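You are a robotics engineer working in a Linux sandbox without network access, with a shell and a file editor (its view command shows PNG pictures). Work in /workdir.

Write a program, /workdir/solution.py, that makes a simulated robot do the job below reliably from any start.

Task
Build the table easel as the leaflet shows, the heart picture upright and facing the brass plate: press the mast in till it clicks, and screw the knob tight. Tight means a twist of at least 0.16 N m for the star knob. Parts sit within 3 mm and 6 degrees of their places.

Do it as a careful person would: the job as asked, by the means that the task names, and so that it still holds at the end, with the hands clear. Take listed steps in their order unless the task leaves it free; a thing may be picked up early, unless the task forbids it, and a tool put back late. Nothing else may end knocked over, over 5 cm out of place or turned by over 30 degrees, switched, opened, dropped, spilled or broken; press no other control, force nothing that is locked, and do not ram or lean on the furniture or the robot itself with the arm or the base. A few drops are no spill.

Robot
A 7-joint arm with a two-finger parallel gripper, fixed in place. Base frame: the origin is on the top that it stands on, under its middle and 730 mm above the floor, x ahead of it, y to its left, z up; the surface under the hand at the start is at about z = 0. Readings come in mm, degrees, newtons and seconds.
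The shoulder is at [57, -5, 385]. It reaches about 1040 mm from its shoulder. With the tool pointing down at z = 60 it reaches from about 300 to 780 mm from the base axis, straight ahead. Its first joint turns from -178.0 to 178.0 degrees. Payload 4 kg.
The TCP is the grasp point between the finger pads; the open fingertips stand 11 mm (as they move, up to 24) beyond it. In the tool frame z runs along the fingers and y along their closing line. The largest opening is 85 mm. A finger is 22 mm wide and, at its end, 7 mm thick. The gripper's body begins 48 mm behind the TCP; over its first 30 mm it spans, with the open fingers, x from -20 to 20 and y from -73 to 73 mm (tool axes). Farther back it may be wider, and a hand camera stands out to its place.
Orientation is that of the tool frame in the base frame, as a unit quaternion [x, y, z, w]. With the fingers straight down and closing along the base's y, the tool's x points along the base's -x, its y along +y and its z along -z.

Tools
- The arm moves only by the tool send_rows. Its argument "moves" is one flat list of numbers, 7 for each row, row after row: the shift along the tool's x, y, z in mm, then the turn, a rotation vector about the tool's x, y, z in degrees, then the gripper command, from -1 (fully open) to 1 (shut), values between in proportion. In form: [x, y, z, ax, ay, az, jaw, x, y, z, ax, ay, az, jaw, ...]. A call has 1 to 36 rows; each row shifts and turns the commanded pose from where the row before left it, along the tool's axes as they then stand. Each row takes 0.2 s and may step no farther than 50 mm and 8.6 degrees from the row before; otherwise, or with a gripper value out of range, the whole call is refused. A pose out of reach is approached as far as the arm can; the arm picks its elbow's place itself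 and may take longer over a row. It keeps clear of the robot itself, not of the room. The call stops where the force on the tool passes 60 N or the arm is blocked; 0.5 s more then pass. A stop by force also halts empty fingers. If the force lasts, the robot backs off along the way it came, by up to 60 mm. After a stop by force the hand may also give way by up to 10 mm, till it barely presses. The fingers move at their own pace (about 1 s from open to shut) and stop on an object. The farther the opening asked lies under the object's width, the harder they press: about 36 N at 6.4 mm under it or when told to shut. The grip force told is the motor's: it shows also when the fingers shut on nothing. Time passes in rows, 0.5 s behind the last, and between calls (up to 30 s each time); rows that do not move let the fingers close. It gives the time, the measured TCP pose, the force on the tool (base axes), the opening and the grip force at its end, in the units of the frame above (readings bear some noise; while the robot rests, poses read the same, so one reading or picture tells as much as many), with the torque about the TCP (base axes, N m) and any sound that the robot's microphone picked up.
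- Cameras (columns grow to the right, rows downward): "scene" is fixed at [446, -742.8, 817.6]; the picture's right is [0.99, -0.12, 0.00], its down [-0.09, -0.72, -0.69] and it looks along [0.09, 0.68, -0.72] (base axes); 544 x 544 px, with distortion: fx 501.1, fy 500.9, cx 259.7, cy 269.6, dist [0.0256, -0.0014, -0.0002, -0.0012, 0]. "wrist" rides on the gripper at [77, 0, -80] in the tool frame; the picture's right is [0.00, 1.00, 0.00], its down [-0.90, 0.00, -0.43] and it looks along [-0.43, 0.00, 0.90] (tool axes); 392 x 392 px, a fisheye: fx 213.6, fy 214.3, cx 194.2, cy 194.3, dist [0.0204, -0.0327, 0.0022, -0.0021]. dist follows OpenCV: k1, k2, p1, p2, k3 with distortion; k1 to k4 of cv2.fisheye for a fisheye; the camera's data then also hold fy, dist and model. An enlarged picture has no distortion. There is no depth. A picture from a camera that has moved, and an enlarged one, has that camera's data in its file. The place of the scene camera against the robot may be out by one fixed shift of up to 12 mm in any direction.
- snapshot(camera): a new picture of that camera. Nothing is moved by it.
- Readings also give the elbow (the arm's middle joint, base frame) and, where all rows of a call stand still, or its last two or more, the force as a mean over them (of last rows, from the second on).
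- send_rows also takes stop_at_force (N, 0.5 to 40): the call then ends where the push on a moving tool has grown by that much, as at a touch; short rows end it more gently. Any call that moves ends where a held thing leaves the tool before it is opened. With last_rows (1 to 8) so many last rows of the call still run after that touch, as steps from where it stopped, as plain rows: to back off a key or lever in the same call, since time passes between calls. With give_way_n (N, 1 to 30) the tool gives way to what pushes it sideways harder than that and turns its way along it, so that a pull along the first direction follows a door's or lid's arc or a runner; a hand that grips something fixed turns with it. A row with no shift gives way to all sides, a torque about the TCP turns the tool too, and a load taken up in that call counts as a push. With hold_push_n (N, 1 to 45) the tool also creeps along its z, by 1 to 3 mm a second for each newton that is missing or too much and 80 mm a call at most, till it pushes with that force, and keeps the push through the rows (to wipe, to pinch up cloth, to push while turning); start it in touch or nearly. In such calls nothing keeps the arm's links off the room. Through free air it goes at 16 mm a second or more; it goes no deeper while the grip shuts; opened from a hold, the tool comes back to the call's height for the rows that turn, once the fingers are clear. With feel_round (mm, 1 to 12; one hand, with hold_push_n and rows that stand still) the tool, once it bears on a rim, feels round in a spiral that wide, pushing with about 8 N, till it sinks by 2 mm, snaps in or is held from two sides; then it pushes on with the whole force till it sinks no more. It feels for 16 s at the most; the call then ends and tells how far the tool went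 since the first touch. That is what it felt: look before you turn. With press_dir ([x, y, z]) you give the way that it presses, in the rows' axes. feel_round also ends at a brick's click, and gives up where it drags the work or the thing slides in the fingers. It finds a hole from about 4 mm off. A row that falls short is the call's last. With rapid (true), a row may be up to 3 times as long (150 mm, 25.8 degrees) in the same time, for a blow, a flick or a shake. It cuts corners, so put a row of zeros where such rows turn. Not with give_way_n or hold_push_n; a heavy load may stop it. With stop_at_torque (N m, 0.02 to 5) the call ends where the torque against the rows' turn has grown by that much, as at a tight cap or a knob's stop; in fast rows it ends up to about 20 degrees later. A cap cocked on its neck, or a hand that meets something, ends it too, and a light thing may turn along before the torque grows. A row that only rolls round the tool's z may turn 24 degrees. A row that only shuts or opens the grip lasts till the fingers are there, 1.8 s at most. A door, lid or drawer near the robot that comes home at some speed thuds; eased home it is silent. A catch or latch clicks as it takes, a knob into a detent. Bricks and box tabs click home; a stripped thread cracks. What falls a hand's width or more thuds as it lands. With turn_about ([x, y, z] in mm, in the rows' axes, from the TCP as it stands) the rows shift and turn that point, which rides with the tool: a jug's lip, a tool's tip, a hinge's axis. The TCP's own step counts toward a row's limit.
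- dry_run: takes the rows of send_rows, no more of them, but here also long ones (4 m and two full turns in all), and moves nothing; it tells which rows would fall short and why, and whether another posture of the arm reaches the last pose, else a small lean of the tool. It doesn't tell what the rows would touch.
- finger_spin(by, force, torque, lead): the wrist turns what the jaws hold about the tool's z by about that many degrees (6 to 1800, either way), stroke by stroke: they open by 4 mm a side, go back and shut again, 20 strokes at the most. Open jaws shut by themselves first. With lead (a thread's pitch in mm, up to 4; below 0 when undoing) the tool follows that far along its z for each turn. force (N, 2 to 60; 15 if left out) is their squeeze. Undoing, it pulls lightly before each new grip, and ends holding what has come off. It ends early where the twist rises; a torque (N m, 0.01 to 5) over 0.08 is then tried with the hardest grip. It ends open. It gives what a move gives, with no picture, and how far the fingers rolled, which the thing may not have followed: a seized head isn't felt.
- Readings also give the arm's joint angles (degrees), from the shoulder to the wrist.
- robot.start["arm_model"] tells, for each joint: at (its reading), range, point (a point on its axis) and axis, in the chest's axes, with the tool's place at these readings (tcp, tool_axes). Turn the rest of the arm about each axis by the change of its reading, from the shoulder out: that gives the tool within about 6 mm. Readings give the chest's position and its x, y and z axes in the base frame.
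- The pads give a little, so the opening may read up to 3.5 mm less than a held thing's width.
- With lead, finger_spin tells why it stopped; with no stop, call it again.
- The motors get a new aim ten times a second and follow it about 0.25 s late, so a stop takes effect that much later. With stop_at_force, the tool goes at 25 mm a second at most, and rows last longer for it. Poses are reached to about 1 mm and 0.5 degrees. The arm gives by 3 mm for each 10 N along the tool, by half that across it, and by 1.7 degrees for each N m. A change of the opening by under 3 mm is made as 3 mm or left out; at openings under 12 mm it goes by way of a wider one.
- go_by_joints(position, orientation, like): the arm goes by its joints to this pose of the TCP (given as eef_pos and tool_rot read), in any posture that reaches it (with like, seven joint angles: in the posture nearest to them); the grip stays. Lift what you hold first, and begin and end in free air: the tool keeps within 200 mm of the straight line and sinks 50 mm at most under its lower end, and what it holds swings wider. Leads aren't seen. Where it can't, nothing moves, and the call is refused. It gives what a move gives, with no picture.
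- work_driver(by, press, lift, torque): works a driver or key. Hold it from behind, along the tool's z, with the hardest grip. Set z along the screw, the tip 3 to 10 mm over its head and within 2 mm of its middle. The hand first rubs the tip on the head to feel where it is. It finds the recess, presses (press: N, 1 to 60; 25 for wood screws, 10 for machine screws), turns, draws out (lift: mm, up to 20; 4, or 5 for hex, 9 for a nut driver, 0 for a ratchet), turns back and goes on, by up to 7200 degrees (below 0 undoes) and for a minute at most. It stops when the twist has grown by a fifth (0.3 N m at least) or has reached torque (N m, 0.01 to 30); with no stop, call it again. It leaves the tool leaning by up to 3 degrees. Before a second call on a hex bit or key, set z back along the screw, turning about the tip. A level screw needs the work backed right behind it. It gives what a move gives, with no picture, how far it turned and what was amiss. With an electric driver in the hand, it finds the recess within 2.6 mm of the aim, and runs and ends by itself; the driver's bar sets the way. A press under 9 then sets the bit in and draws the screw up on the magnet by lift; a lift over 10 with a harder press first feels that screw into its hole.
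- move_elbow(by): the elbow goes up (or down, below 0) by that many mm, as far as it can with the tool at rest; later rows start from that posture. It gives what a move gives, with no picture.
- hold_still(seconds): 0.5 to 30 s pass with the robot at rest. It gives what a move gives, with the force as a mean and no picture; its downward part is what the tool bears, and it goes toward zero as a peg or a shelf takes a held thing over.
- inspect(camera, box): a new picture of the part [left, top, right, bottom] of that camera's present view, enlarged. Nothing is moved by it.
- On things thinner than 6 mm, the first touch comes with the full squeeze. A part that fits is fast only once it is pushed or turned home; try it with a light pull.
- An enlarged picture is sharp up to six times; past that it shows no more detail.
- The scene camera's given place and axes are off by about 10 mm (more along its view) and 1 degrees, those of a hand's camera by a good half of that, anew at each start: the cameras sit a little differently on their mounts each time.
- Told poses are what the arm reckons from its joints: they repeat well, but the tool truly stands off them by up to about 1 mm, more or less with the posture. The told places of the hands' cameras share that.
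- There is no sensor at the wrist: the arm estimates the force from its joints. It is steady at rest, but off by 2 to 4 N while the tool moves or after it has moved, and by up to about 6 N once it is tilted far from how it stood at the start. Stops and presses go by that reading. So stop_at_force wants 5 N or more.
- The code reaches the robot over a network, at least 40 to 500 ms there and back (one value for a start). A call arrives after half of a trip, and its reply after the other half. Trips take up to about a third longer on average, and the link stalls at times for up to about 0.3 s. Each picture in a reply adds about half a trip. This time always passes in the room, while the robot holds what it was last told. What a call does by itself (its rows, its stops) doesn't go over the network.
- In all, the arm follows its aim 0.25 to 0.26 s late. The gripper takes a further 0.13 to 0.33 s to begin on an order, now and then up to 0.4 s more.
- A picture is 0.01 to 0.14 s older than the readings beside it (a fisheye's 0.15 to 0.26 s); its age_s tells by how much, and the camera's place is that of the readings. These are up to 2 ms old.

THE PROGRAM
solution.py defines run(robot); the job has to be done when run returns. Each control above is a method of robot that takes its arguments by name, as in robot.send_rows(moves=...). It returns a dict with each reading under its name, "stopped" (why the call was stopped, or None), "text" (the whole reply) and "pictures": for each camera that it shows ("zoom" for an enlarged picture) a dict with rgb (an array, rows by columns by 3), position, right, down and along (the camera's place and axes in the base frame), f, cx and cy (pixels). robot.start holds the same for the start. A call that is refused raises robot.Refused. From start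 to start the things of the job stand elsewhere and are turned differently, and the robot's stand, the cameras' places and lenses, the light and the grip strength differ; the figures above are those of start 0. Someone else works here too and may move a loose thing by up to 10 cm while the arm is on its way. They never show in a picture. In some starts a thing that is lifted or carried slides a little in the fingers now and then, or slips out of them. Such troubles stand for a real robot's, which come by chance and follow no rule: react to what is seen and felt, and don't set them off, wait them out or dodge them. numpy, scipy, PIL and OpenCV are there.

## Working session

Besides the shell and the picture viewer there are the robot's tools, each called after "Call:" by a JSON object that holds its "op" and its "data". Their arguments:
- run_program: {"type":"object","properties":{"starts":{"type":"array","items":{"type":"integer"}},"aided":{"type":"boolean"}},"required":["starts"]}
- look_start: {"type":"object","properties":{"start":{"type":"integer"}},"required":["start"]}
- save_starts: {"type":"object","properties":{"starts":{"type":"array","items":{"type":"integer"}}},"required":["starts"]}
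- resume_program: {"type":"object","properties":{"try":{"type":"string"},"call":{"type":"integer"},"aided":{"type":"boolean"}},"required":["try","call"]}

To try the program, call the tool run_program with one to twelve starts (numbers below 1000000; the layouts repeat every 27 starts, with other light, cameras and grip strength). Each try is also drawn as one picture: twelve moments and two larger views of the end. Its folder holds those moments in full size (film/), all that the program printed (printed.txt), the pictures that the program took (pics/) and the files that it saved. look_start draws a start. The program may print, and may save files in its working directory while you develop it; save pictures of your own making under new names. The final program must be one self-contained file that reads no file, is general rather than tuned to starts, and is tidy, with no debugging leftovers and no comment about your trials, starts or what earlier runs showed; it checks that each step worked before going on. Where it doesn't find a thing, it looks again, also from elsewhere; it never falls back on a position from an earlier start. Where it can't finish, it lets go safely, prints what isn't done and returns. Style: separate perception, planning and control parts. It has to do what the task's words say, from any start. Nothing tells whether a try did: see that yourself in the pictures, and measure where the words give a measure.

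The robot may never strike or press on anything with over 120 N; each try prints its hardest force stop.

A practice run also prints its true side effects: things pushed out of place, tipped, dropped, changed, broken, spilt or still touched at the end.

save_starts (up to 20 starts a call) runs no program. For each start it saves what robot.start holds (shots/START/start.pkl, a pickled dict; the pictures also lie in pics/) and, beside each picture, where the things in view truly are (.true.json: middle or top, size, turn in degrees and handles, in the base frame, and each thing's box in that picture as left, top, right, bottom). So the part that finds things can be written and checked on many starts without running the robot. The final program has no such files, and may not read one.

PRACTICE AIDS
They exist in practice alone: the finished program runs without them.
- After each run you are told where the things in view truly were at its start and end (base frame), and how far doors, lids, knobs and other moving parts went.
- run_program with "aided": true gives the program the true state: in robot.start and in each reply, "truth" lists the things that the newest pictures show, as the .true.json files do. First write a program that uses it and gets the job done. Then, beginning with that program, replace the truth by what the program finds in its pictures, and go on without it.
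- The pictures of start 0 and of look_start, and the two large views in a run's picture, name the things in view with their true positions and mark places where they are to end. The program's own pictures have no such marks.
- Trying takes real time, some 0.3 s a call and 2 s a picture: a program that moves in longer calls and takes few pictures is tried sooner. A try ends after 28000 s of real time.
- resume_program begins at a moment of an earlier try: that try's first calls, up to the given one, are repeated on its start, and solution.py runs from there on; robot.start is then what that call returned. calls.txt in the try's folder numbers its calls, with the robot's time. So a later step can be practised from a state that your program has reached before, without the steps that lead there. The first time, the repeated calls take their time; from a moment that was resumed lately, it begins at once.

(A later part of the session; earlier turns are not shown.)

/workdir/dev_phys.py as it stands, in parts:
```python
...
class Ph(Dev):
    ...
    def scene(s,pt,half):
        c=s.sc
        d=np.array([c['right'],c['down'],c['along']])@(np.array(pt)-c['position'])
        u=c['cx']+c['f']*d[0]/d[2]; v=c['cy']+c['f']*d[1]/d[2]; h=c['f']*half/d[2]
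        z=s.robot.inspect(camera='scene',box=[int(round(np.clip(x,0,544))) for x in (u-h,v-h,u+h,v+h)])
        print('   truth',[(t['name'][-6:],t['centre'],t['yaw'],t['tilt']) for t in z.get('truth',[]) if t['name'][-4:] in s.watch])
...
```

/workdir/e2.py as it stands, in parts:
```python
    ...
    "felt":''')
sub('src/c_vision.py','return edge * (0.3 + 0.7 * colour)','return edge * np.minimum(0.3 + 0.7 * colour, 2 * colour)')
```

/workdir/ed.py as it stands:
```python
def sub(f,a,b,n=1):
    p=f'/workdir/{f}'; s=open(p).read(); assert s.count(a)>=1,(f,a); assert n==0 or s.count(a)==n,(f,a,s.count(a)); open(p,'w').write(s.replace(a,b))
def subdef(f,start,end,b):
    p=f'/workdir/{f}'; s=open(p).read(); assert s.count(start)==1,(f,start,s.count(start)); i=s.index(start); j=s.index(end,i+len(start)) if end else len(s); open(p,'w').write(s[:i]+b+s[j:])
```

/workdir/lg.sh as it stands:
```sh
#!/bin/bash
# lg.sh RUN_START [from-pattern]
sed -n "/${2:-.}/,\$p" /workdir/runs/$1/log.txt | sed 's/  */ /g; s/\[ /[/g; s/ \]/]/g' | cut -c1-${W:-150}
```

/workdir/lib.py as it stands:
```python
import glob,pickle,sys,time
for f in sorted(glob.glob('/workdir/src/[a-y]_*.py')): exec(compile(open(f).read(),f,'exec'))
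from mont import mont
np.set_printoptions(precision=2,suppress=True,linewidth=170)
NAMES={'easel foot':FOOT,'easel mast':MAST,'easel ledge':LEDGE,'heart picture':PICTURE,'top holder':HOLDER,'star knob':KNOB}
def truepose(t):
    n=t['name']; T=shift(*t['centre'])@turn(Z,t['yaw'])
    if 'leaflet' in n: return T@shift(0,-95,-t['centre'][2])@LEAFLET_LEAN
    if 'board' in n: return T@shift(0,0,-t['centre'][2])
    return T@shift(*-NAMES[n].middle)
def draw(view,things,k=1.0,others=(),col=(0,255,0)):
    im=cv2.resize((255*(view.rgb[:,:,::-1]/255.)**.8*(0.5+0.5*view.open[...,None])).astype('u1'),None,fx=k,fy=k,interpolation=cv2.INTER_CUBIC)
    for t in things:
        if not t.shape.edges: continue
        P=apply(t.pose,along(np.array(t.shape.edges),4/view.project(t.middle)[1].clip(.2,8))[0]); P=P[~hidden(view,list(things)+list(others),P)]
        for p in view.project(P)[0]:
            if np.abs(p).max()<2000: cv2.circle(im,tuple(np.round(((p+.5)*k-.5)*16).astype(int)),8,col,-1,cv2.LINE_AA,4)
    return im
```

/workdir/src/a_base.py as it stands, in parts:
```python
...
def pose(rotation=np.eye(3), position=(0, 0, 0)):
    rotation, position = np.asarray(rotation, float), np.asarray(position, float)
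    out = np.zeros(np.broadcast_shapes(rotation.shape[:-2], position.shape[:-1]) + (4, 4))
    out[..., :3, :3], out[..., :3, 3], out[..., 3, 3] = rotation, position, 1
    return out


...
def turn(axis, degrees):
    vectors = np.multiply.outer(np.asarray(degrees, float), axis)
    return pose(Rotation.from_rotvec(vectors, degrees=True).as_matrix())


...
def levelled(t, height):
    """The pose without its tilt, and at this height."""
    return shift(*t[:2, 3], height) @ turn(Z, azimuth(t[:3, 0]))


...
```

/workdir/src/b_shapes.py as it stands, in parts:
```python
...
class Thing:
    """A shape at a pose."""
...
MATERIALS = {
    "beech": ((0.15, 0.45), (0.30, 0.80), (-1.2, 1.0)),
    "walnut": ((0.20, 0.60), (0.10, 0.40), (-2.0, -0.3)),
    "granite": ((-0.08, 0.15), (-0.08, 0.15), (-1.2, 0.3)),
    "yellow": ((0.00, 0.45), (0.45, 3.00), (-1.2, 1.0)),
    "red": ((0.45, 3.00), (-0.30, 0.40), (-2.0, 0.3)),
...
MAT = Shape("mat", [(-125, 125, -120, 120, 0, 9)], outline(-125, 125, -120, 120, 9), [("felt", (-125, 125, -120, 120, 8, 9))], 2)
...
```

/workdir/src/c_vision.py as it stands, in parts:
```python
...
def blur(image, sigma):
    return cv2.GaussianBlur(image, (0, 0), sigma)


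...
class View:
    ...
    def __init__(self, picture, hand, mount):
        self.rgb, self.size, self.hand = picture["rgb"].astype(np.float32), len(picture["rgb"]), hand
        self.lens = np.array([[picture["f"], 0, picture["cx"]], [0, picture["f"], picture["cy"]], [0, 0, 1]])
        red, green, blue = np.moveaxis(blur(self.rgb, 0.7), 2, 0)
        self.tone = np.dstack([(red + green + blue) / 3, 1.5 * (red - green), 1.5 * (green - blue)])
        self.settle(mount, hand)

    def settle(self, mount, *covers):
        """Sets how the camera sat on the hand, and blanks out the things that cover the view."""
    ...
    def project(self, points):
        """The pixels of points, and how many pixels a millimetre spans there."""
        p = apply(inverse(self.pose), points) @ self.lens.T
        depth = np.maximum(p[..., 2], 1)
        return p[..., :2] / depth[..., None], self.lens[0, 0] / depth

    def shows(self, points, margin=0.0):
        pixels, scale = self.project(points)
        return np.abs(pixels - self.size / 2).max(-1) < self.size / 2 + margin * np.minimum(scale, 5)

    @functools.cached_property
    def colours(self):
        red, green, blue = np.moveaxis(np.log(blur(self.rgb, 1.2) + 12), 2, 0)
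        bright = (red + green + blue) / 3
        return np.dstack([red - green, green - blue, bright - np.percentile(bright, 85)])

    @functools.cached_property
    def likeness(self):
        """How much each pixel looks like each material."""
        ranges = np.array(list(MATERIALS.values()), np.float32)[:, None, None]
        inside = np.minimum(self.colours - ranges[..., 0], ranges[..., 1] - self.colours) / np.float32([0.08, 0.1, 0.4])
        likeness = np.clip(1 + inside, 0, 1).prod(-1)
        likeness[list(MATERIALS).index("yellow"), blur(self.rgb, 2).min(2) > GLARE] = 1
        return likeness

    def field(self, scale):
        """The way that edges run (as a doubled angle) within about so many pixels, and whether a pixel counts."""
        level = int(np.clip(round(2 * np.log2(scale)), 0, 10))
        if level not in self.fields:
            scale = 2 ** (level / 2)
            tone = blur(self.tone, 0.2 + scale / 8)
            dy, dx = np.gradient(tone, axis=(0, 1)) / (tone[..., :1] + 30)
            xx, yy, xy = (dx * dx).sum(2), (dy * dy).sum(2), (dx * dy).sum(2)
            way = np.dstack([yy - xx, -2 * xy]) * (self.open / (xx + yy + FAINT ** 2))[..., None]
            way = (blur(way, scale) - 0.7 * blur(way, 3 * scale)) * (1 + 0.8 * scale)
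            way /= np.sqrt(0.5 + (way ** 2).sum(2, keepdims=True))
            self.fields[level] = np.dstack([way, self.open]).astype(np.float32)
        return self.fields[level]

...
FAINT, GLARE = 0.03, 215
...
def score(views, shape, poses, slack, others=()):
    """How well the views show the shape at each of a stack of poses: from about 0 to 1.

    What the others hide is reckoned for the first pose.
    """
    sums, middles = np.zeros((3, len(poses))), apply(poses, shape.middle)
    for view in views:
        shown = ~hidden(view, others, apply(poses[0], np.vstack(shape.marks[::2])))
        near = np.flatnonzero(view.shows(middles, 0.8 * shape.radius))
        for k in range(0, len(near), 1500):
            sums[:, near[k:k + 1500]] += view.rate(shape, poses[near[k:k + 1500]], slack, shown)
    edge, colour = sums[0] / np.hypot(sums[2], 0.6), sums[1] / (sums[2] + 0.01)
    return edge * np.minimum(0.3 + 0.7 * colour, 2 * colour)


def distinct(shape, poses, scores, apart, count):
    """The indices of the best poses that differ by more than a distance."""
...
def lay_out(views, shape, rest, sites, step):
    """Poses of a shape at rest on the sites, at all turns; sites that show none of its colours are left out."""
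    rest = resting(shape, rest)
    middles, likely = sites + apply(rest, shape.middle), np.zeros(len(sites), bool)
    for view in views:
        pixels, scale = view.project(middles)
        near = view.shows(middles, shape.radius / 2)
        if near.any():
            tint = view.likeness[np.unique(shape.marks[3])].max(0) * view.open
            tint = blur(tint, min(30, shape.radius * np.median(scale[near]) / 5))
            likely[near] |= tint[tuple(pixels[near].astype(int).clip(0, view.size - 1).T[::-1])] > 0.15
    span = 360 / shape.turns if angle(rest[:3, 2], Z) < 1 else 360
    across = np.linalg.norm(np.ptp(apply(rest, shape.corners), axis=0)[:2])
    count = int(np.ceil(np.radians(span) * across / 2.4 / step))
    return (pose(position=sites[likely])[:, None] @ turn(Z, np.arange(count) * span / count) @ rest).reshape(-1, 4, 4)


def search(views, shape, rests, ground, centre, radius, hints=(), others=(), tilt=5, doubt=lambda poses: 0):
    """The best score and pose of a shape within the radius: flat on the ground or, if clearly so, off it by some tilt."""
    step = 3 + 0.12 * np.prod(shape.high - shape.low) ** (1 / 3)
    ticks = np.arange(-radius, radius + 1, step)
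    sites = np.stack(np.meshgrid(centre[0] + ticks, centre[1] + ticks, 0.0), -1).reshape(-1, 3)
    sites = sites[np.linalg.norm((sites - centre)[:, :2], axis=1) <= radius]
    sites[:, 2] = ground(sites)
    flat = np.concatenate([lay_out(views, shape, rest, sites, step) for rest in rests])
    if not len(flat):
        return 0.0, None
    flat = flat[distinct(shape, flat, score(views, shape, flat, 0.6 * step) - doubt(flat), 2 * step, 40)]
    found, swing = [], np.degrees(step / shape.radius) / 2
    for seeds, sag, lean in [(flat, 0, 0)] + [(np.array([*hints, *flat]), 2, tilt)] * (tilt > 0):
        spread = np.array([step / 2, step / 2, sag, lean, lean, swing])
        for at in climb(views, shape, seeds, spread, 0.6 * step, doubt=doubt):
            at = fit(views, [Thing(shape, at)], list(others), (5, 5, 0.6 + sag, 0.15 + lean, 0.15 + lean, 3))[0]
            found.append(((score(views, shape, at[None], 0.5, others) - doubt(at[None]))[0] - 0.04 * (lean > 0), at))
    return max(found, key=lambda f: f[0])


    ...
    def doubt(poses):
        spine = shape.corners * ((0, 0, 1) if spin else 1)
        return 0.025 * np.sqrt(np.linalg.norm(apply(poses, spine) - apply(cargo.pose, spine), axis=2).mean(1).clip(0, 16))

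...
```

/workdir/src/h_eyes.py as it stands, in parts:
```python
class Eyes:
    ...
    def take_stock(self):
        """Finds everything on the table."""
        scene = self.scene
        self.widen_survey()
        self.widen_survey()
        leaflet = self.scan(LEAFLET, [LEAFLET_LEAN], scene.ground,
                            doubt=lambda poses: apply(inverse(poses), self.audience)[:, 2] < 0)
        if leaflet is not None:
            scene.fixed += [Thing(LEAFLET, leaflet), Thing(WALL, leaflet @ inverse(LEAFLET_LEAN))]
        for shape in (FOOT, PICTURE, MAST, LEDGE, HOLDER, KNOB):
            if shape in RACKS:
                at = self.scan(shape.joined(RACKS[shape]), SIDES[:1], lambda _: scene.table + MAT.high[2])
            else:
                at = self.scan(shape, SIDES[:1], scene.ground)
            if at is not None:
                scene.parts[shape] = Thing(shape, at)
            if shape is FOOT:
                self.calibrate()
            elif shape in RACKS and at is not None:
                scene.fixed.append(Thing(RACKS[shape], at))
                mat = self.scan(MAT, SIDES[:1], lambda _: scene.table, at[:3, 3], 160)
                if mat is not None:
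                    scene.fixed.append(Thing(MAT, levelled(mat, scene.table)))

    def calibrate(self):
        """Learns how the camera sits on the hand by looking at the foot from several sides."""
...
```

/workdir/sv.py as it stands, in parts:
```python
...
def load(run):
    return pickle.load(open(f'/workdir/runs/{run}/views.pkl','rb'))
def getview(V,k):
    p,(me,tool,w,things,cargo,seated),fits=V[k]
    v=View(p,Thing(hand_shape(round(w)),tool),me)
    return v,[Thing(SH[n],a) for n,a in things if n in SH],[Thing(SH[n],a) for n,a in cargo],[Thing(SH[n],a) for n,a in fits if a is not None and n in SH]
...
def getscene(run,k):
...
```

Call:
{"op": "run_program", "data": {"starts": [6,17,18,23,25,22,26,13,1,2], "aided": true}}

```text
start 6: the program ran to its end; ended at 531 s after 206 calls; force stops 0; side effects: none; picture: runs/019_start6/film.png
truly, at the start (base frame, mm): easel foot middle [560.0, 8.0, 26.0], turned -97.0 degrees; easel ledge middle [275.0, -209.0, 18.0], turned 17.0 degrees; heart picture middle [797.0, 187.0, 68.0], turned 56.0 degrees; top holder middle [711.0, 208.0, 18.0], turned 28.0 degrees; easel mast middle [413.0, -187.0, 95.0], turned 75.0 degrees; star knob middle [324.0, -322.0, 20.0], turned 77.0 degrees; easel leaflet middle [312.0, 271.0, 133.0], turned 60.0 degrees; picture board middle [742.0, 248.0, 15.0], turned 56.0 degrees
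truly, at the end (base frame, mm): easel foot middle [560.0, 8.0, 26.0], turned -97.0 degrees; easel ledge middle [569.0, 7.0, 61.0], turned -97.0 degrees; heart picture middle [558.0, 9.0, 123.0], turned -97.0 degrees; top holder middle [570.0, 7.0, 184.0], turned -97.0 degrees; easel mast middle [580.0, 5.0, 116.0], turned 83.0 degrees; star knob middle [580.0, 5.0, 212.0], turned 33.0 degrees; picture board middle [742.0, 248.0, 15.0], turned 56.0 degrees; easel leaflet middle [312.0, 271.0, 133.0], turned 60.0 degrees; mast board middle [333.0, -197.0, 17.0], turned 75.0 degrees
352s The top holder: the fingers didn't shut on it.

start 17: the program ran to its end; ended at 614 s after 246 calls; force stops 0; side effects: none; picture: runs/019_start17/film.png
truly, at the start (base frame, mm): easel foot middle [448.0, 115.0, 26.0], turned 118.0 degrees; easel ledge middle [363.0, -64.0, 18.0], turned 156.0 degrees; heart picture middle [752.0, 250.0, 68.0], turned 70.0 degrees; top holder middle [692.0, 253.0, 18.0], turned 137.0 degrees; easel mast middle [348.0, -169.0, 95.0], turned 50.0 degrees; star knob middle [184.0, -161.0, 20.0], turned -133.0 degrees; easel leaflet middle [265.0, 366.0, 133.0], turned 58.0 degrees; picture board middle [684.0, 296.0, 15.0], turned 70.0 degrees
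truly, at the end (base frame, mm): easel foot middle [448.0, 115.0, 26.0], turned 118.0 degrees; easel ledge middle [439.0, 110.0, 61.0], turned 118.0 degrees; heart picture middle [450.0, 115.0, 123.0], turned 118.0 degrees; top holder middle [439.0, 110.0, 184.0], turned 118.0 degrees; easel mast middle [430.0, 105.0, 116.0], turned 118.0 degrees; star knob middle [413.0, 118.0, 205.0], turned 116.0 degrees; mast board middle [271.0, -144.0, 17.0], turned 50.0 degrees
182s The ledge: it slipped out of the fingers.
426s The star knob: it ended +5 mm from the height of its place.
442s The star knob: it doesn't show on the easel.
488s The star knob: there is no way to take it.
504s The star knob: there is no way to take it.
522s The star knob: there is no way to take it.
539s The star knob: there is no way to take it.
554s The star knob: there is no way to take it.
572s The star knob: there is no way to take it.
589s The star knob: there is no way to take it.
606s The star knob: there is no way to take it.
606s Giving up: the star knob could not be fitted. Not done: star knob.

start 18: the program ran to its end; ended at 376 s after 189 calls; force stops 0; side effects: none; picture: runs/019_start18/film.png
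truly, at the start (base frame, mm): easel foot middle [476.0, -5.0, 26.0], turned -95.0 degrees; easel ledge middle [317.0, -344.0, 18.0], turned -120.0 degrees; heart picture middle [757.0, 127.0, 68.0], turned 62.0 degrees; top holder middle [642.0, 85.0, 18.0], turned 179.0 degrees; easel mast middle [361.0, -258.0, 95.0], turned 62.0 degrees; star knob middle [416.0, -220.0, 20.0], turned -172.0 degrees; picture board middle [696.0, 182.0, 15.0], turned 62.0 degrees; easel leaflet middle [318.0, 221.0, 133.0], turned 42.0 degrees
truly, at the end (base frame, mm): easel foot middle [476.0, -5.0, 26.0], turned -95.0 degrees; easel ledge middle [486.0, -5.0, 61.0], turned -95.0 degrees; heart picture middle [474.0, -3.0, 123.0], turned -95.0 degrees; top holder middle [486.0, -5.0, 184.0], turned -94.0 degrees; easel mast middle [496.0, -6.0, 116.0], turned 86.0 degrees; star knob middle [496.0, -6.0, 212.0], turned 155.0 degrees; easel leaflet middle [318.0, 221.0, 133.0], turned 42.0 degrees; picture board middle [696.0, 182.0, 15.0], turned 62.0 degrees; mast board middle [281.0, -249.0, 17.0], turned 62.0 degrees

start 23: the program ran to its end; ended at 545 s after 187 calls; force stops 0; side effects: none; picture: runs/019_start23/film.png
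truly, at the start (base frame, mm): easel foot middle [456.0, 22.0, 26.0], turned 130.0 degrees; easel ledge middle [314.0, -67.0, 18.0], turned -107.0 degrees; heart picture middle [714.0, 79.0, 68.0], turned 39.0 degrees; top holder middle [607.0, 144.0, 18.0], turned -70.0 degrees; easel mast middle [372.0, -250.0, 95.0], turned 39.0 degrees; star knob middle [204.0, -246.0, 20.0], turned -164.0 degrees; mast board middle [302.0, -210.0, 17.0], turned 39.0 degrees
truly, at the end (base frame, mm): easel foot middle [456.0, 22.0, 26.0], turned 130.0 degrees; easel ledge middle [525.0, -125.0, 70.0], turned -42.0 degrees; heart picture middle [714.0, 79.0, 68.0], turned 39.0 degrees; top holder middle [607.0, 144.0, 18.0], turned -70.0 degrees; easel mast middle [441.0, 9.0, 116.0], turned -50.0 degrees; star knob middle [204.0, -246.0, 20.0], turned -164.0 degrees; mast board middle [301.0, -210.0, 17.0], turned 39.0 degrees; picture board middle [679.0, 154.0, 15.0], turned 39.0 degrees
191s The ledge: it slipped out of the fingers.
279s The ledge: it ended -8 mm from the height of its place.
294s The ledge: it ended -8 mm from the height of its place.
309s The ledge: it ended -8 mm from the height of its place.
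323s The ledge: it ended -7 mm from the height of its place.
343s The ledge: it ended -8 mm from the height of its place.
382s The ledge: it ended -8 mm from the height of its place.
421s The ledge: it ended -8 mm from the height of its place.
458s The ledge: it ended -8 mm from the height of its place.
524s The ledge: it ended -8 mm from the height of its place.
524s Giving up: the ledge could not be fitted. Not done: ledge, picture, top holder, star knob.

start 25: the program ran to its end; ended at 486 s after 179 calls; force stops 0; side effects: none; picture: runs/019_start25/film.png
truly, at the start (base frame, mm): easel foot middle [521.0, -38.0, 26.0], turned 54.0 degrees; easel ledge middle [322.0, -169.0, 18.0], turned 82.0 degrees; heart picture middle [727.0, 143.0, 68.0], turned 58.0 degrees; top holder middle [698.0, 28.0, 15.0], turned -26.0 degrees; easel mast middle [354.0, -276.0, 95.0], turned 43.0 degrees; star knob middle [482.0, -193.0, 11.0], turned -13.0 degrees; mast board middle [280.0, -242.0, 17.0], turned 43.0 degrees
truly, at the end (base frame, mm): easel foot middle [521.0, -38.0, 26.0], turned 54.0 degrees; easel ledge middle [513.0, -33.0, 61.0], turned 54.0 degrees; heart picture middle [523.0, -39.0, 123.0], turned 55.0 degrees; top holder middle [513.0, -32.0, 184.0], turned 54.0 degrees; easel mast middle [505.0, -26.0, 116.0], turned 54.0 degrees; star knob middle [505.0, -26.0, 212.0], turned -55.0 degrees; easel leaflet middle [306.0, 255.0, 133.0], turned 49.0 degrees; picture board middle [670.0, 203.0, 15.0], turned 58.0 degrees; mast board middle [280.0, -242.0, 17.0], turned 43.0 degrees

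start 22: the program ran to its end; ended at 451 s after 195 calls; force stops 0; side effects: none; picture: runs/019_start22/film.png
truly, at the start (base frame, mm): easel foot middle [505.0, -79.0, 26.0], turned 174.0 degrees; easel ledge middle [864.0, -291.0, 16.0], turned 54.0 degrees; heart picture middle [350.0, 179.0, 68.0], turned 105.0 degrees; top holder middle [286.0, 131.0, 18.0], turned 3.0 degrees; easel mast middle [725.0, -200.0, 95.0], turned 137.0 degrees; star knob middle [610.0, -208.0, 20.0], turned -166.0 degrees; easel leaflet middle [369.0, -313.0, 133.0], turned 135.0 degrees; mast board middle [695.0, -275.0, 17.0], turned 137.0 degrees
truly, at the end (base frame, mm): easel foot middle [505.0, -79.0, 26.0], turned 174.0 degrees; easel ledge middle [533.0, 48.0, 22.0], turned 99.0 degrees; heart picture middle [350.0, 179.0, 68.0], turned 105.0 degrees; top holder middle [286.0, 131.0, 18.0], turned 3.0 degrees; easel mast middle [503.0, -99.0, 116.0], turned 174.0 degrees; star knob middle [610.0, -208.0, 20.0], turned -166.0 degrees; picture board middle [268.0, 177.0, 15.0], turned 105.0 degrees
186s The ledge: the fingers didn't shut on it.
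241s The ledge: it ended -8 mm from the height of its place.
257s The ledge: it ended -7 mm from the height of its place.
295s The ledge: its place keeps showing elsewhere.
321s The ledge: it ended -8 mm from the height of its place.
337s The ledge: it ended -8 mm from the height of its place.
353s The ledge: it ended -8 mm from the height of its place.
409s The ledge: it ended -7 mm from the height of its place.
424s The ledge: it ended -8 mm from the height of its place.
440s The ledge: it ended -8 mm from the height of its place.
440s Giving up: the ledge could not be fitted. Not done: ledge, picture, top holder, star knob.

start 26: the program ran to its end; ended at 460 s after 182 calls; force stops 0; side effects: none; picture: runs/019_start26/film.png
truly, at the start (base frame, mm): easel foot middle [610.0, 25.0, 26.0], turned 98.0 degrees; easel ledge middle [377.0, -181.0, 18.0], turned 133.0 degrees; heart picture middle [793.0, 178.0, 68.0], turned 39.0 degrees; top holder middle [708.0, 265.0, 18.0], turned -125.0 degrees; easel mast middle [441.0, -152.0, 95.0], turned 52.0 degrees; star knob middle [336.0, 1.0, 20.0], turned 172.0 degrees; easel leaflet middle [468.0, 352.0, 133.0], turned 36.0 degrees; mast board middle [363.0, -129.0, 17.0], turned 52.0 degrees; picture board middle [758.0, 253.0, 15.0], turned 39.0 degrees
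truly, at the end (base frame, mm): easel foot middle [610.0, 25.0, 26.0], turned 98.0 degrees; easel ledge middle [601.0, 23.0, 61.0], turned 98.0 degrees; heart picture middle [612.0, 24.0, 123.0], turned 98.0 degrees; top holder middle [600.0, 23.0, 184.0], turned 98.0 degrees; easel mast middle [590.0, 22.0, 116.0], turned 98.0 degrees; star knob middle [590.0, 22.0, 212.0], turned 108.0 degrees; mast board middle [363.0, -129.0, 17.0], turned 52.0 degrees; easel leaflet middle [468.0, 352.0, 133.0], turned 36.0 degrees; picture board middle [758.0, 253.0, 15.0], turned 39.0 degrees

start 13: the program ran to its end; ended at 388 s after 144 calls; force stops 0; side effects: none; picture: runs/019_start13/film.png
truly, at the start (base frame, mm): easel foot middle [628.0, 83.0, 26.0], turned -176.0 degrees; easel ledge middle [412.0, -61.0, 18.0], turned -27.0 degrees; heart picture middle [869.0, 210.0, 68.0], turned 46.0 degrees; top holder middle [721.0, 237.0, 18.0], turned -21.0 degrees; easel mast middle [485.0, -164.0, 95.0], turned 54.0 degrees; star knob middle [370.0, -133.0, 20.0], turned -180.0 degrees; mast board middle [406.0, -145.0, 17.0], turned 54.0 degrees
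truly, at the end (base frame, mm): easel foot middle [628.0, 83.0, 26.0], turned -176.0 degrees; easel ledge middle [629.0, 74.0, 61.0], turned -176.0 degrees; heart picture middle [605.0, -107.0, 14.0], turned -92.0 degrees; top holder middle [721.0, 237.0, 18.0], turned -21.0 degrees; easel mast middle [629.0, 63.0, 116.0], turned 4.0 degrees; star knob middle [370.0, -133.0, 20.0], turned -180.0 degrees; mast board middle [406.0, -145.0, 17.0], turned 54.0 degrees; easel leaflet middle [398.0, 239.0, 133.0], turned 47.0 degrees
324s The picture: it slipped out of the fingers.
341s The picture: there is no way to take it.
347s The picture: there is no way to take it.
351s The picture: there is no way to take it.
361s The picture: there is no way to take it.
366s The picture: there is no way to take it.
372s The picture: there is no way to take it.
377s The picture: there is no way to take it.
381s The picture: there is no way to take it.
385s The picture: there is no way to take it.
385s Giving up: the picture could not be fitted. Not done: picture, top holder, star knob.

start 1: the program ran to its end; ended at 427 s after 176 calls; force stops 0; side effects: none; picture: runs/019_start1/film.png
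truly, at the start (base frame, mm): easel foot middle [545.0, 129.0, 26.0], turned 71.0 degrees; easel ledge middle [403.0, -26.0, 18.0], turned -165.0 degrees; heart picture middle [804.0, 205.0, 68.0], turned 43.0 degrees; top holder middle [666.0, 300.0, 18.0], turned 66.0 degrees; easel mast middle [437.0, -130.0, 95.0], turned 57.0 degrees; star knob middle [383.0, -231.0, 20.0], turned -169.0 degrees; mast board middle [358.0, -114.0, 17.0], turned 57.0 degrees
truly, at the end (base frame, mm): easel foot middle [545.0, 129.0, 26.0], turned 71.0 degrees; easel ledge middle [536.0, 132.0, 61.0], turned 71.0 degrees; heart picture middle [546.0, 127.0, 123.0], turned 71.0 degrees; top holder middle [536.0, 132.0, 184.0], turned 71.0 degrees; easel mast middle [526.0, 135.0, 116.0], turned 71.0 degrees; star knob middle [526.0, 135.0, 212.0], turned 142.0 degrees; easel leaflet middle [351.0, 283.0, 133.0], turned 36.0 degrees; picture board middle [764.0, 277.0, 15.0], turned 43.0 degrees; mast board middle [358.0, -114.0, 17.0], turned 57.0 degrees

start 2: the program did not end by itself; ended at 55 s after 25 calls; force stops 0; side effects: none; picture: runs/019_start2/film.png
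truly, at the start (base frame, mm): easel foot middle [515.0, -12.0, 26.0], turned -83.0 degrees; easel ledge middle [339.0, -138.0, 18.0], turned -54.0 degrees; heart picture middle [748.0, 192.0, 68.0], turned 71.0 degrees; top holder middle [542.0, 235.0, 16.0], turned 21.0 degrees; easel mast middle [328.0, -253.0, 95.0], turned 33.0 degrees; star knob middle [235.0, -224.0, 20.0], turned -70.0 degrees; mast board middle [262.0, -207.0, 17.0], turned 33.0 degrees
truly, at the end (base frame, mm): easel foot middle [515.0, -12.0, 26.0], turned -83.0 degrees; easel ledge middle [339.0, -138.0, 18.0], turned -54.0 degrees; heart picture middle [748.0, 192.0, 68.0], turned 71.0 degrees; top holder middle [542.0, 235.0, 16.0], turned 21.0 degrees; easel mast middle [328.0, -253.0, 95.0], turned 33.0 degrees; star knob middle [235.0, -224.0, 20.0], turned -70.0 degrees; picture board middle [678.0, 237.0, 15.0], turned 71.0 degrees; mast board middle [262.0, -207.0, 17.0], turned 33.0 degrees; easel leaflet middle [286.0, 311.0, 133.0], turned 61.0 degrees
```

```bash
cd /workdir; ls -la --time-style=full-iso runs/019_start2 runs/019_start1 | cut -c24-; cat runs/019_start2/printed.txt; tail -5 runs/019_start2/calls.txt; W=170 ./lg.sh 019_start2 | tail -22
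```

```text
nt     4096 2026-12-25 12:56:49.443401581 +0000 .
nt     4096 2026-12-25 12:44:30.111387050 +0000 ..
nt     3699 1970-01-01 00:00:00.000000000 +0000 calls.txt
nt     4096 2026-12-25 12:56:48.311401559 +0000 film
nt  1149083 1970-01-01 00:00:00.000000000 +0000 film.png
nt     9070 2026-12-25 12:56:30.799401215 +0000 log.txt
nt     4096 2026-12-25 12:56:30.327401206 +0000 pics
nt        0 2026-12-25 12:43:56.940328233 +0000 printed.txt
nt    93847 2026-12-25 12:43:56.396635949 +0000 solution.py
nt 22687941 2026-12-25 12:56:31.823401235 +0000 views.pkl



nt    4096 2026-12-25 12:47:34.919390682 +0000 .
nt    4096 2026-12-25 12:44:30.111387050 +0000 ..
nt     481 1970-01-01 00:00:00.000000000 +0000 calls.txt
nt    4096 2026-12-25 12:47:34.795390680 +0000 film
nt 1054793 1970-01-01 00:00:00.000000000 +0000 film.png
nt     762 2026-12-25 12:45:56.955388757 +0000 log.txt
nt    4096 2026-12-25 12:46:00.250872087 +0000 pics
nt       0 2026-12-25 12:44:14.580150516 +0000 printed.txt
nt   93847 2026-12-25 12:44:14.009016728 +0000 solution.py
21 44.3 s hold_still
22 44.5 s inspect
23 52.9 s go_by_joints
24 54.2 s hold_still
25 54.4 s inspect
 9 swing [412. -168. 507.] [-22. 3. 4. 86. -0. 81. 0.] dq 4.0 
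 14 swing [437. 98. 506.] [10. 3. -4. 86. 0. 81. -0.] dq 4.0 
 16 leaflet [] 59.02983051820502
 16 search leaflet n=8 v7 0.32 [248.3 344.6 82.2] 5s
 24 swing [449. -38. 507.] [-1. 3. 6. 86. -0. 81. 1.] dq 6.0 
 25 leaflet [] 59.27826740743335
 25 search leaflet n=12 v11 0.41 [251.5 337.5 95.9] 6s
 25 search foot n=12 v11 0.34 [522.3 -16.1 25.9] err [7.3 -4.1 -0.1] yaw -0.9 tilt 0.0/0 8s
 43 swing [562. -1. 410.] [-1. 27. -1. 70. 0. 83. 20.] dq 1.0 
 44 search foot n=1 v12 0.27 [523.2 -12.2 30.3] err [8.2 -0.2 4.3] yaw -0.9 tilt 0.6/0 1s
 53 swing [534. -18. 201.] [-19. 39. -26. 97. 21. 49. 144.] dq 1.0 
```

```bash
cd /workdir && W=150 ./lg.sh 019_start23 "slipped" | head -32; echo; W=150 ./lg.sh 019_start22 "didn't shut" | head -30
```

```text
 191 PRINT The ledge: it slipped out of the fingers.
 193 swing [401. -27. 340.] [-5. 9. -0. 109. 0. 62. 4.] dq 0.0 
 195 search ledge n=1 v22 0.50 [387.5 -85.5 13.2] err [-0.5 -1.5 -1.8] yaw 179.9 tilt 168.2/7 1s
 195 GRASP ledge [0. 0. 6.] lean 14 w52.8 +9
 212 swing [381. -63. 221.] [-32. 24. -42. 128. 47. 42. 111.] dq 1.0 
 217 search ledge n=1 v23 0.46 [387.9 -84.1 15.4] err [-0.1 -0.1 0.4] yaw -179.6 tilt 172.9/7 1s
 217 GRASP ledge [0. 0. 6.] lean 26 w52.8 +9
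 225 swing [430. -92. 155.] [-29. 51. -28. 90. 20. 71. 149.] dq 1.0 
 229 search ledge n=1 v24 0.41 [387.8 -84.3 15.1] err [-0.2 -0.3 0.1] yaw -179.6 tilt 173.4/7 1s
 229 GRASP ledge [0. 0. 6.] lean 26 w52.8 +9
 241 grip 52.8 26.3 [0.8, 0.2, -0.5] 
 244 in hand v25 [0.5 -0.4 -0.5 0. 0. -0.] 0.52 err [-1.2 0.3 -0.2] yaw -179.7 tilt 173.5/7
 244 DEST [520.5 -132.8 69.5] False
 266 swing [518. -136. 105.] [-51. 71. 0. 91. -64. 75. -18.] dq 0.0 
 268 in hand v26 [-0. 0. 0.2 0. -0.1 0.] 0.46 err [0.2 0.7 -1.2] yaw 154.4 tilt 90.1/90
 268 DEST [520.5 -132.8 69.5] False
 275 line 15 6.0 off [-0.2 -0.2 -0.2] 0.4 F [0.5 4.6 -1.8] 
 276 in hand v27 [0.1 -0. -0.2 0. -0. 0.] 0.49 err [-0.3 -0.2 -0.8] yaw -114.7 tilt 89.7/90
 279 PRINT The ledge: it ended -8 mm from the height of its place.
 279 DEST [520.5 -132.8 69.5] False
 283 swing [518. -137. 105.] [-51. 71. -0. 90. -63. 75. -18.] dq 0.0 
 284 in hand v28 [-0.1 0. 0.2 -0. 0. 0.] 0.47 err [-0.6 0. -0.4] yaw -67.6 tilt 90.0/90
 284 DEST [520.5 -132.8 69.5] False
 290 line 15 6.0 off [-0.8 0.5 -0.1] 0.1 F [0.3 3.5 -2.] 
 291 in hand v29 [0.2 0. -0.2 0. -0. 0.] 0.46 err [-1. -0.3 -0.7] yaw -27.8 tilt 89.9/90
 294 PRINT The ledge: it ended -8 mm from the height of its place.
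 294 DEST [520.5 -132.8 69.5] False
 298 swing [518. -137. 105.] [-51. 71. -1. 91. -63. 74. -18.] dq 1.0 
 300 in hand v30 [-0.1 -0.1 0.1 0. 0. -0.] 0.48 err [-0.5 0.3 -0.3] yaw 101.4 tilt 90.1/90
 300 DEST [520.5 -132.8 69.5] False
 305 line 15 6.0 off [-0.8 -0.1 -0.2] 0.2 F [-0.4 3.7 -3.4] 
 306 in hand v31 [-0.1 0. 0. 0. 0. 0.] 0.48 err [-0.6 0.2 -0.5] yaw 101.5 tilt 90.1/90

 186 PRINT The ledge: the fingers didn't shut on it.
 186 GRASP ledge [30. -0. 12.] lean 51 w52.8 +32
 189 swing [814. -298. 81.] [-37. 80. -1. 46. -65. 48. 107.] dq 1.0 
 191 search ledge n=1 v22 0.46 [869.8 -288.7 17.2] err [-1.2 0.3 1.2] yaw 0.2 tilt 10.5/11 1s
 191 GRASP ledge [-0. -0. 9.] lean 43 w52.8 +32
 204 swing [807. -307. 138.] [-33. 69. 3. 54. -58. 41. -91.] dq 1.0 
 207 search ledge n=1 v23 0.47 [870.4 -289.6 16.6] err [-0.6 -0.6 0.6] yaw 0.4 tilt 10.9/11 1s
 207 GRASP ledge [-0. -0. 12.] lean 43 w52.8 +32
 218 grip 53.2 38.6 [0.7, -0.5, 1.7] 
 221 in hand v24 [8.2 -0.1 9.2 -0. 27.6 0.] 0.24 err [-3. -1.1 -13.2] yaw 0.2 tilt 31.5/6
 221 DEST [525. 66. 70.5] False
 230 swing [525. 95. 231.] [21. 37. -0. 92. 18. 59. -121.] dq 2.0 
 232 in hand v25 [-0.8 0.2 12.8 0. 2.6 0.] 0.22 err [0. -14.9 -10.8] yaw -178.7 tilt 92.5/63
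 232 DEST [525. 66. 70.5] False
 238 line 14 6.0 off [-0.3 -0.7 -0.] 0.5 F [-0.5 -0.5 -0.7] 
 239 in hand v26 [-0. -0.1 0.1 -0. 0. -0.] 0.23 err [-0.4 -14.4 -10.9] yaw 168.1 tilt 90.3/61
 241 PRINT The ledge: it ended -8 mm from the height of its place.
 241 DEST [525. 66. 70.5] False
 246 swing [524. 95. 134.] [20. 45. 2. 96. 16. 44. -122.] dq 2.0 
 247 in hand v27 [-0.1 0.1 0.2 0. 0. 0.] 0.23 err [0.4 -15. -11.5] yaw -128.1 tilt 90.0/60
 247 DEST [525. 66. 70.5] False
 253 line 15 6.0 off [-0. 0.4 -0.2] 0.3 F [0.1 1.1 0.9] 
 254 in hand v28 [-0.1 -0.2 0.1 -0. -0. -0.] 0.24 err [0.1 -14.3 -12.] yaw 10.1 tilt 89.8/60
 257 PRINT The ledge: it ended -7 mm from the height of its place.
 257 DEST [525. 66. 70.5] False
 261 swing [524. 95. 135.] [21. 45. 3. 97. 15. 44. -120.] dq 3.0 
 262 in hand v29 [0. 0.2 0.1 0. 0.1 0.] 0.23 err [0.2 -14.2 -11.9] yaw 14.2 tilt 89.9/60
 262 DEST [532.8 70.5 70.5] False
 270 swing [508. 86. 135.] [-1. 42. -27. 114. 59. 32. -100.] dq 2.0 
 271 in hand v30 [0. -0.1 -0. -0. -0. -0.] 0.23 err [11.9 -7.8 -11.5] yaw -16.8 tilt 89.8/60
```

```bash
cd /workdir && ls runs/019_start2/pics | tail -6; cat runs/019_start2/pics/$(ls runs/019_start2/pics | grep json | grep -v true | tail -1) | head -c 700; echo; free -m; dmesg 2>/dev/null | tail -3; ls -la --time-style=full-iso runs/019_start*/log.txt runs/019_start*/solution.py | cut -c34-; cat /sys/fs/cgroup/memory.max /sys/fs/cgroup/memory.events 2>/dev/null
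```

```text
022_zoom.json
022_zoom.png
026_zoom.json
026_zoom.png
030_zoom.json
030_zoom.png
{"position": [462.6, 9.9, 282.4], "right": [0.3425, 0.9395, -0.0003], "down": [0.8478, -0.3091, 0.431], "along": [0.4048, -0.1479, -0.9024], "f": 382.3, "cx": 200.2, "cy": 291.8, "age_s": 0.189}
               total        used        free      shared  buff/cache   available
Mem:            3984         359        3396          13         451        3625
Swap:              0           0           0
26-12-25 12:56:30.799401215 +0000 runs/019_start1/log.txt
26-12-25 12:43:56.396635949 +0000 runs/019_start1/solution.py
26-12-25 12:56:01.835400646 +0000 runs/019_start13/log.txt
26-12-25 12:43:56.490105346 +0000 runs/019_start13/solution.py
26-12-25 13:00:49.295406295 +0000 runs/019_start17/log.txt
26-12-25 12:44:30.125070774 +0000 runs/019_start17/solution.py
26-12-25 12:55:21.119399845 +0000 runs/019_start18/log.txt
26-12-25 12:44:11.658229073 +0000 runs/019_start18/solution.py
26-12-25 12:45:56.955388757 +0000 runs/019_start2/log.txt
26-12-25 12:44:14.009016728 +0000 runs/019_start2/solution.py
26-12-25 12:57:56.879868996 +0000 runs/019_start22/log.txt
26-12-25 12:44:12.735847473 +0000 runs/019_start22/solution.py
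26-12-25 13:00:40.255406118 +0000 runs/019_start23/log.txt
26-12-25 12:43:57.011130794 +0000 runs/019_start23/solution.py
26-12-25 12:57:06.479401916 +0000 runs/019_start25/log.txt
26-12-25 12:43:57.621289219 +0000 runs/019_start25/solution.py
26-12-25 12:56:52.475401641 +0000 runs/019_start26/log.txt
26-12-25 12:44:29.251468797 +0000 runs/019_start26/solution.py
26-12-25 12:57:50.615402784 +0000 runs/019_start6/log.txt
26-12-25 12:44:13.200066417 +0000 runs/019_start6/solution.py
```

```bash
cd /workdir && export OMP_NUM_THREADS=1 OPENBLAS_NUM_THREADS=1 && grep -n "\.colours\|\.rgb\|\.fields" src/*.py dev_log.py lib.py sv.py | cut -c1-120; python3 - <<'E'
from ed import *
sub('src/c_vision.py','''self.rgb, self.size, self.hand = picture["rgb"].astype(np.float32), len(picture["rgb"]), hand''','''self.rgb, self.size, self.hand = picture["rgb"], len(picture["rgb"]), hand''')
sub('src/c_vision.py','''    return cv2.GaussianBlur(image, (0, 0), sigma)''','''    return cv2.GaussianBlur(np.float32(image), (0, 0), sigma)''')
subdef('src/c_vision.py','''    @functools.cached_property
    def colours(self):''','    def field(','''    @functools.cached_property
    def likeness(self):
        """How much each pixel looks like each material."""
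        red, green, blue = np.moveaxis(np.log(blur(self.rgb, 1.2) + 12), 2, 0)
        bright = (red + green + blue) / 3
        colours = np.dstack([red - green, green - blue, bright - np.percentile(bright, 85)])
        likeness = np.zeros((len(MATERIALS), self.size, self.size), np.float16)
        for k, (low, high) in enumerate(np.float32(list(MATERIALS.values())).swapaxes(1, 2)):
            inside = np.minimum(colours - low, high - colours) / np.float32([0.08, 0.1, 0.4])
            likeness[k] = np.clip(1 + inside, 0, 1).prod(-1)
        likeness[list(MATERIALS).index("yellow"), blur(self.rgb, 2).min(2) > GLARE] = 1
        return likeness

''')
sub('src/c_vision.py','''            self.fields[level] = np.dstack([way, self.open]).astype(np.float32)
''','''            self.fields = dict(list(self.fields.items())[-1:])
            self.fields[level] = np.float32(np.dstack([way, self.open]))
''')
sub('src/c_vision.py','''        near = np.flatnonzero(view.shows(middles, 0.8 * shape.radius))
''','''        near = np.flatnonzero(view.shows(middles, 0.8 * shape.radius))
        near = near[np.argsort(view.project(middles[near])[1])]
''')
sub('src/c_vision.py','''    return (pose(position=sites[likely])[:, None] @ turn(Z, np.arange(count) * span / count) @ rest).reshape(-1, 4, 4)
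''','''    turns = np.float32(turn(Z, np.arange(count) * span / count) @ rest)
    return (np.float32(pose(position=sites[likely]))[:, None] @ turns).reshape(-1, 4, 4)
''')
sub('src/c_vision.py','''    flat = np.concatenate([lay_out(views, shape, rest, sites, step) for rest in rests])
    if not len(flat):
        return 0.0, None
    flat = flat[distinct(shape, flat, score(views, shape, flat, 0.6 * step) - doubt(flat), 2 * step, 40)]
''','''    flat, merits = np.zeros((0, 4, 4)), np.zeros(0)
    for rest in rests:
        laid = lay_out(views, shape, rest, sites, step)
        for some in np.array_split(laid, len(laid) // 100000 + 1) if len(laid) else ():
            flat, merits = np.r_[flat, some], np.r_[merits, score(views, shape, some, 0.6 * step) - doubt(some)]
            best = np.argsort(-merits)[:3000]
            flat, merits = flat[best], merits[best]
    if not len(flat):
        return 0.0, None
    flat = flat[distinct(shape, flat, merits, 2 * step, 40)]
''')
sub('src/h_eyes.py','''                    scene.fixed.append(Thing(MAT, levelled(mat, scene.table)))
''','''                    scene.fixed.append(Thing(MAT, levelled(mat, scene.table)))
        self.survey = []
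''')
sub('t8.py',"sc=getscene('019_start1',20)[0]","sys.exit()\nsc=getscene('019_start1',20)[0]")
E
python3 t8.py; W=170 ./lg.sh 019_start17 "GRASP star" | head -34
```

```text
src/c_vision.py:20:        self.rgb, self.size, self.hand = picture["rgb"].astype(np.float32), len(picture["rgb"]), hand
src/c_vision.py:22:        red, green, blue = np.moveaxis(blur(self.rgb, 0.7), 2, 0)
src/c_vision.py:28:        self.pose, self.fields = self.hand.pose @ mount, {}
src/c_vision.py:49:        red, green, blue = np.moveaxis(np.log(blur(self.rgb, 1.2) + 12), 2, 0)
src/c_vision.py:57:        inside = np.minimum(self.colours - ranges[..., 0], ranges[..., 1] - self.colours) / np.float3
src/c_vision.py:59:        likeness[list(MATERIALS).index("yellow"), blur(self.rgb, 2).min(2) > GLARE] = 1
src/c_vision.py:65:        if level not in self.fields:
src/c_vision.py:73:            self.fields[level] = np.dstack([way, self.open]).astype(np.float32)
src/c_vision.py:74:        return self.fields[level]
dev_log.py:29:def _w(s,a,r,pre): _S['views'].append(({'rgb':r.rgb.astype('u1'),'f':r.lens[0,0],'cx':r.lens[0,2],'cy':r.l
lib.py:12:    im=cv2.resize((255*(view.rgb[:,:,::-1]/255.)**.8*(0.5+0.5*view.open[...,None])).astype('u1'),None,fx=k,fy=
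base (95, 95)
loaded (116, 116) (392, 392, 3)
views (151, 151)
leaflet 0.45 10 (253, 254) [2, 2, 2, 2, 2, 2, 2, 2, 2, 2, 2, 2]
foot 0.27 8 (268, 280) [2, 2, 2, 2, 2, 2, 2, 2, 2, 2, 2, 2]
picture 0.4 7 (265, 280) [2, 2, 2, 1, 2, 2, 2, 2, 2, 2, 2, 2]
mast 0.22 4 (257, 280) [2, 2, 2, 1, 2, 2, 2, 2, 2, 2, 2, 2]
ledge 0.47 7 (268, 285) [2, 2, 1, 1, 2, 2, 1, 1, 2, 2, 2, 2]
top holder 0.37 6 (251, 297) [2, 2, 2, 2, 2, 2, 2, 2, 2, 2, 2, 2]
star knob 0.41 2 (252, 297) [2, 2, 1, 1, 2, 2, 2, 2, 1, 2, 2, 2]
ledge 0.47 22 (295, 297) [2, 2, 2, 2, 2, 2, 2, 2, 2, 2, 2, 2]
 368 GRASP star knob [0. 0. 16.5] lean 15 w32 +32
 380 swing [201. -177. 122.] [-32. 37. 24. 134. -26. 29. 33.] dq 0.0 
 383 search star knob n=1 v52 0.52 [184.4 -161.2 19.1] err [0.4 -0.2 -0.9] yaw -0.7 tilt 0.0/0 1s
 383 GRASP star knob [0. 0. 16.5] lean 15 w32 +32
 394 grip 31.9 23.0 [0.7, 0.3, -0.1] 
 397 in hand v53 [2.8 -0.1 -3.7 0.2 3.9 -5.5] 0.42 err [3.1 -2.9 1.9] yaw -3.4 tilt 4.1/0
 397 DEST [430.2 104.8 200.9] True
 404 swing [431. 105. 302.] [8. 27. 2. 95. -13. 74. -39.] dq 2.0 
 406 in hand v54 [-0.5 0. 0.5 -1.6 0.1 -0.6] 0.39 err [3.5 -2.3 1.4] yaw -2.5 tilt 1.1/4
 406 easel v55 0.32 err [0.1 -0.7 -1.] yaw -0.8 tilt 0.1/0 mast [0. -0. 0. 0. 0. 0.] ledge [-0. -0. 0. 0. 0. 0.3] picture [0.1 -0.1 -0.1 -0. -0.1 -0.4] top holder [0.1 -0
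 406 DEST [430.4 105. 200.5] True
 412 line 12 6.0 off [0.7 -0.2 11.2] 0.5 F [1.1 -0.1 0.5] STOP 
 413 in hand v56 [-0. 0.3 0.2 -0.4 0. -2.5] 0.33 err [2.8 -2.4 2.] yaw 0.5 tilt 0.1/4
 416 line 13 7.5 off [0.1 0.4 10.9] 0.4 F [2.6 -0.7 -1.2] STOP 
 418 in hand v57 [0.4 -0.1 -0.5 -0.8 0.7 -1.] 0.33 err [3.3 -2. 1.3] yaw 1.9 tilt 0.7/4
 421 line 13 9.0 off [0.8 0.1 11.] 0.4 F [3.7 -0.7 -2.4] STOP 
 422 in hand v58 [0.1 0.1 -0.2 -0.4 0.9 0.6] 0.34 err [3.3 -2.3 1.3] yaw 0.8 tilt 0.8/4
 426 PRINT The star knob: it ended +5 mm from the height of its place.
 426 DEST [430.4 105. 200.5] True
 428 in hand v59 [-0.5 -0. 0.5 0.2 -0.2 -0.1] 0.38 err [2.2 -1.8 1.4] yaw 0.8 tilt 0.2/4
 428 easel v60 0.29 err [-0.3 -1. -1.1] yaw -0.7 tilt 0.2/0 mast [0. -0. 0. 0. 0. 0.] ledge [-0.1 0.2 0. -0. 0. -0.2] picture [0.1 0.4 -0.1 0.1 -0.1 -0.3] top holder [0.2
 428 DEST [430.4 104.8 200.5] True
 433 line 12 6.0 off [0.1 -0. 10.9] 0.3 F [2.5 -1.2 -0.2] STOP 
 434 in hand v61 [-1.2 -0.2 1.5 -0.1 -0.5 0.9] 0.34 err [1.6 -0.9 -0.1] yaw -0.4 tilt 0.6/4
 442 easel v62 0.32 err [-0.6 -0.4 -1.3] yaw -0.5 tilt 0.2/0 mast [0. -0. 0. -0. 0. 0.] ledge [-0. 0.1 0. -0. 0. -0.1] picture [-0.3 0.1 -0.1 0. 0. -0.2] top holder [0.2 
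 442 PRINT The star knob: it doesn't show on the easel.
 447 swing [481. 8. 314.] [-8. 26. 0. 92. -13. 71. -47.] dq 0.0 
 448 search star knob n=1 v64 0.31 [470.4 123. 14.3] err [57.4 5. -190.7] yaw -0.8 tilt 90.0/48 1s
 456 swing [331. -44. 381.] [-27. 0. 10. 117. -25. 72. -153.] dq 10.0 
 457 search star knob n=2 v65 0.28 [525.8 -116.7 16.7] err [112.8 -234.7 -188.3] yaw -7.4 tilt 61.0/48 1s
 468 swing [442. -41. 500.] [-12. 2. -6. 88. 0. 80. -0.] dq 6.0 
 469 search star knob n=4 v69 0.40 [365.7 -181.4 23.3] err [-47.3 -299.4 -181.7] yaw -5.8 tilt 90.0/48 5s
 469 GRASP none
 487 swing [346. -185. 189.] [-33. 25. 1. 124. -0. 31. 33.] dq 1.0 
```

```bash
cd /workdir && export OMP_NUM_THREADS=1 OPENBLAS_NUM_THREADS=1 && cat > t9.py <<'E'
# usage: t9.py run:k ...  top: fit, bottom: pose before the look
from sv import *
A=[];B=[]
for a in sys.argv[1:]:
    run,k=a.split(':'); k=int(k); V=load(run); v,things,cargo,fits=getview(V,k); v.settle(V[k][1][0])
    A.append(draw(v,fits[-1:],560/v.size)); B.append(draw(v,cargo,560/v.size,col=(255,0,255)))
cv2.imwrite('v/sv.png',np.vstack([np.hstack(A),np.hstack(B)]))
E
python3 t9.py 019_start17:53 019_start17:54 019_start22:24
```

```text
(no output)
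```

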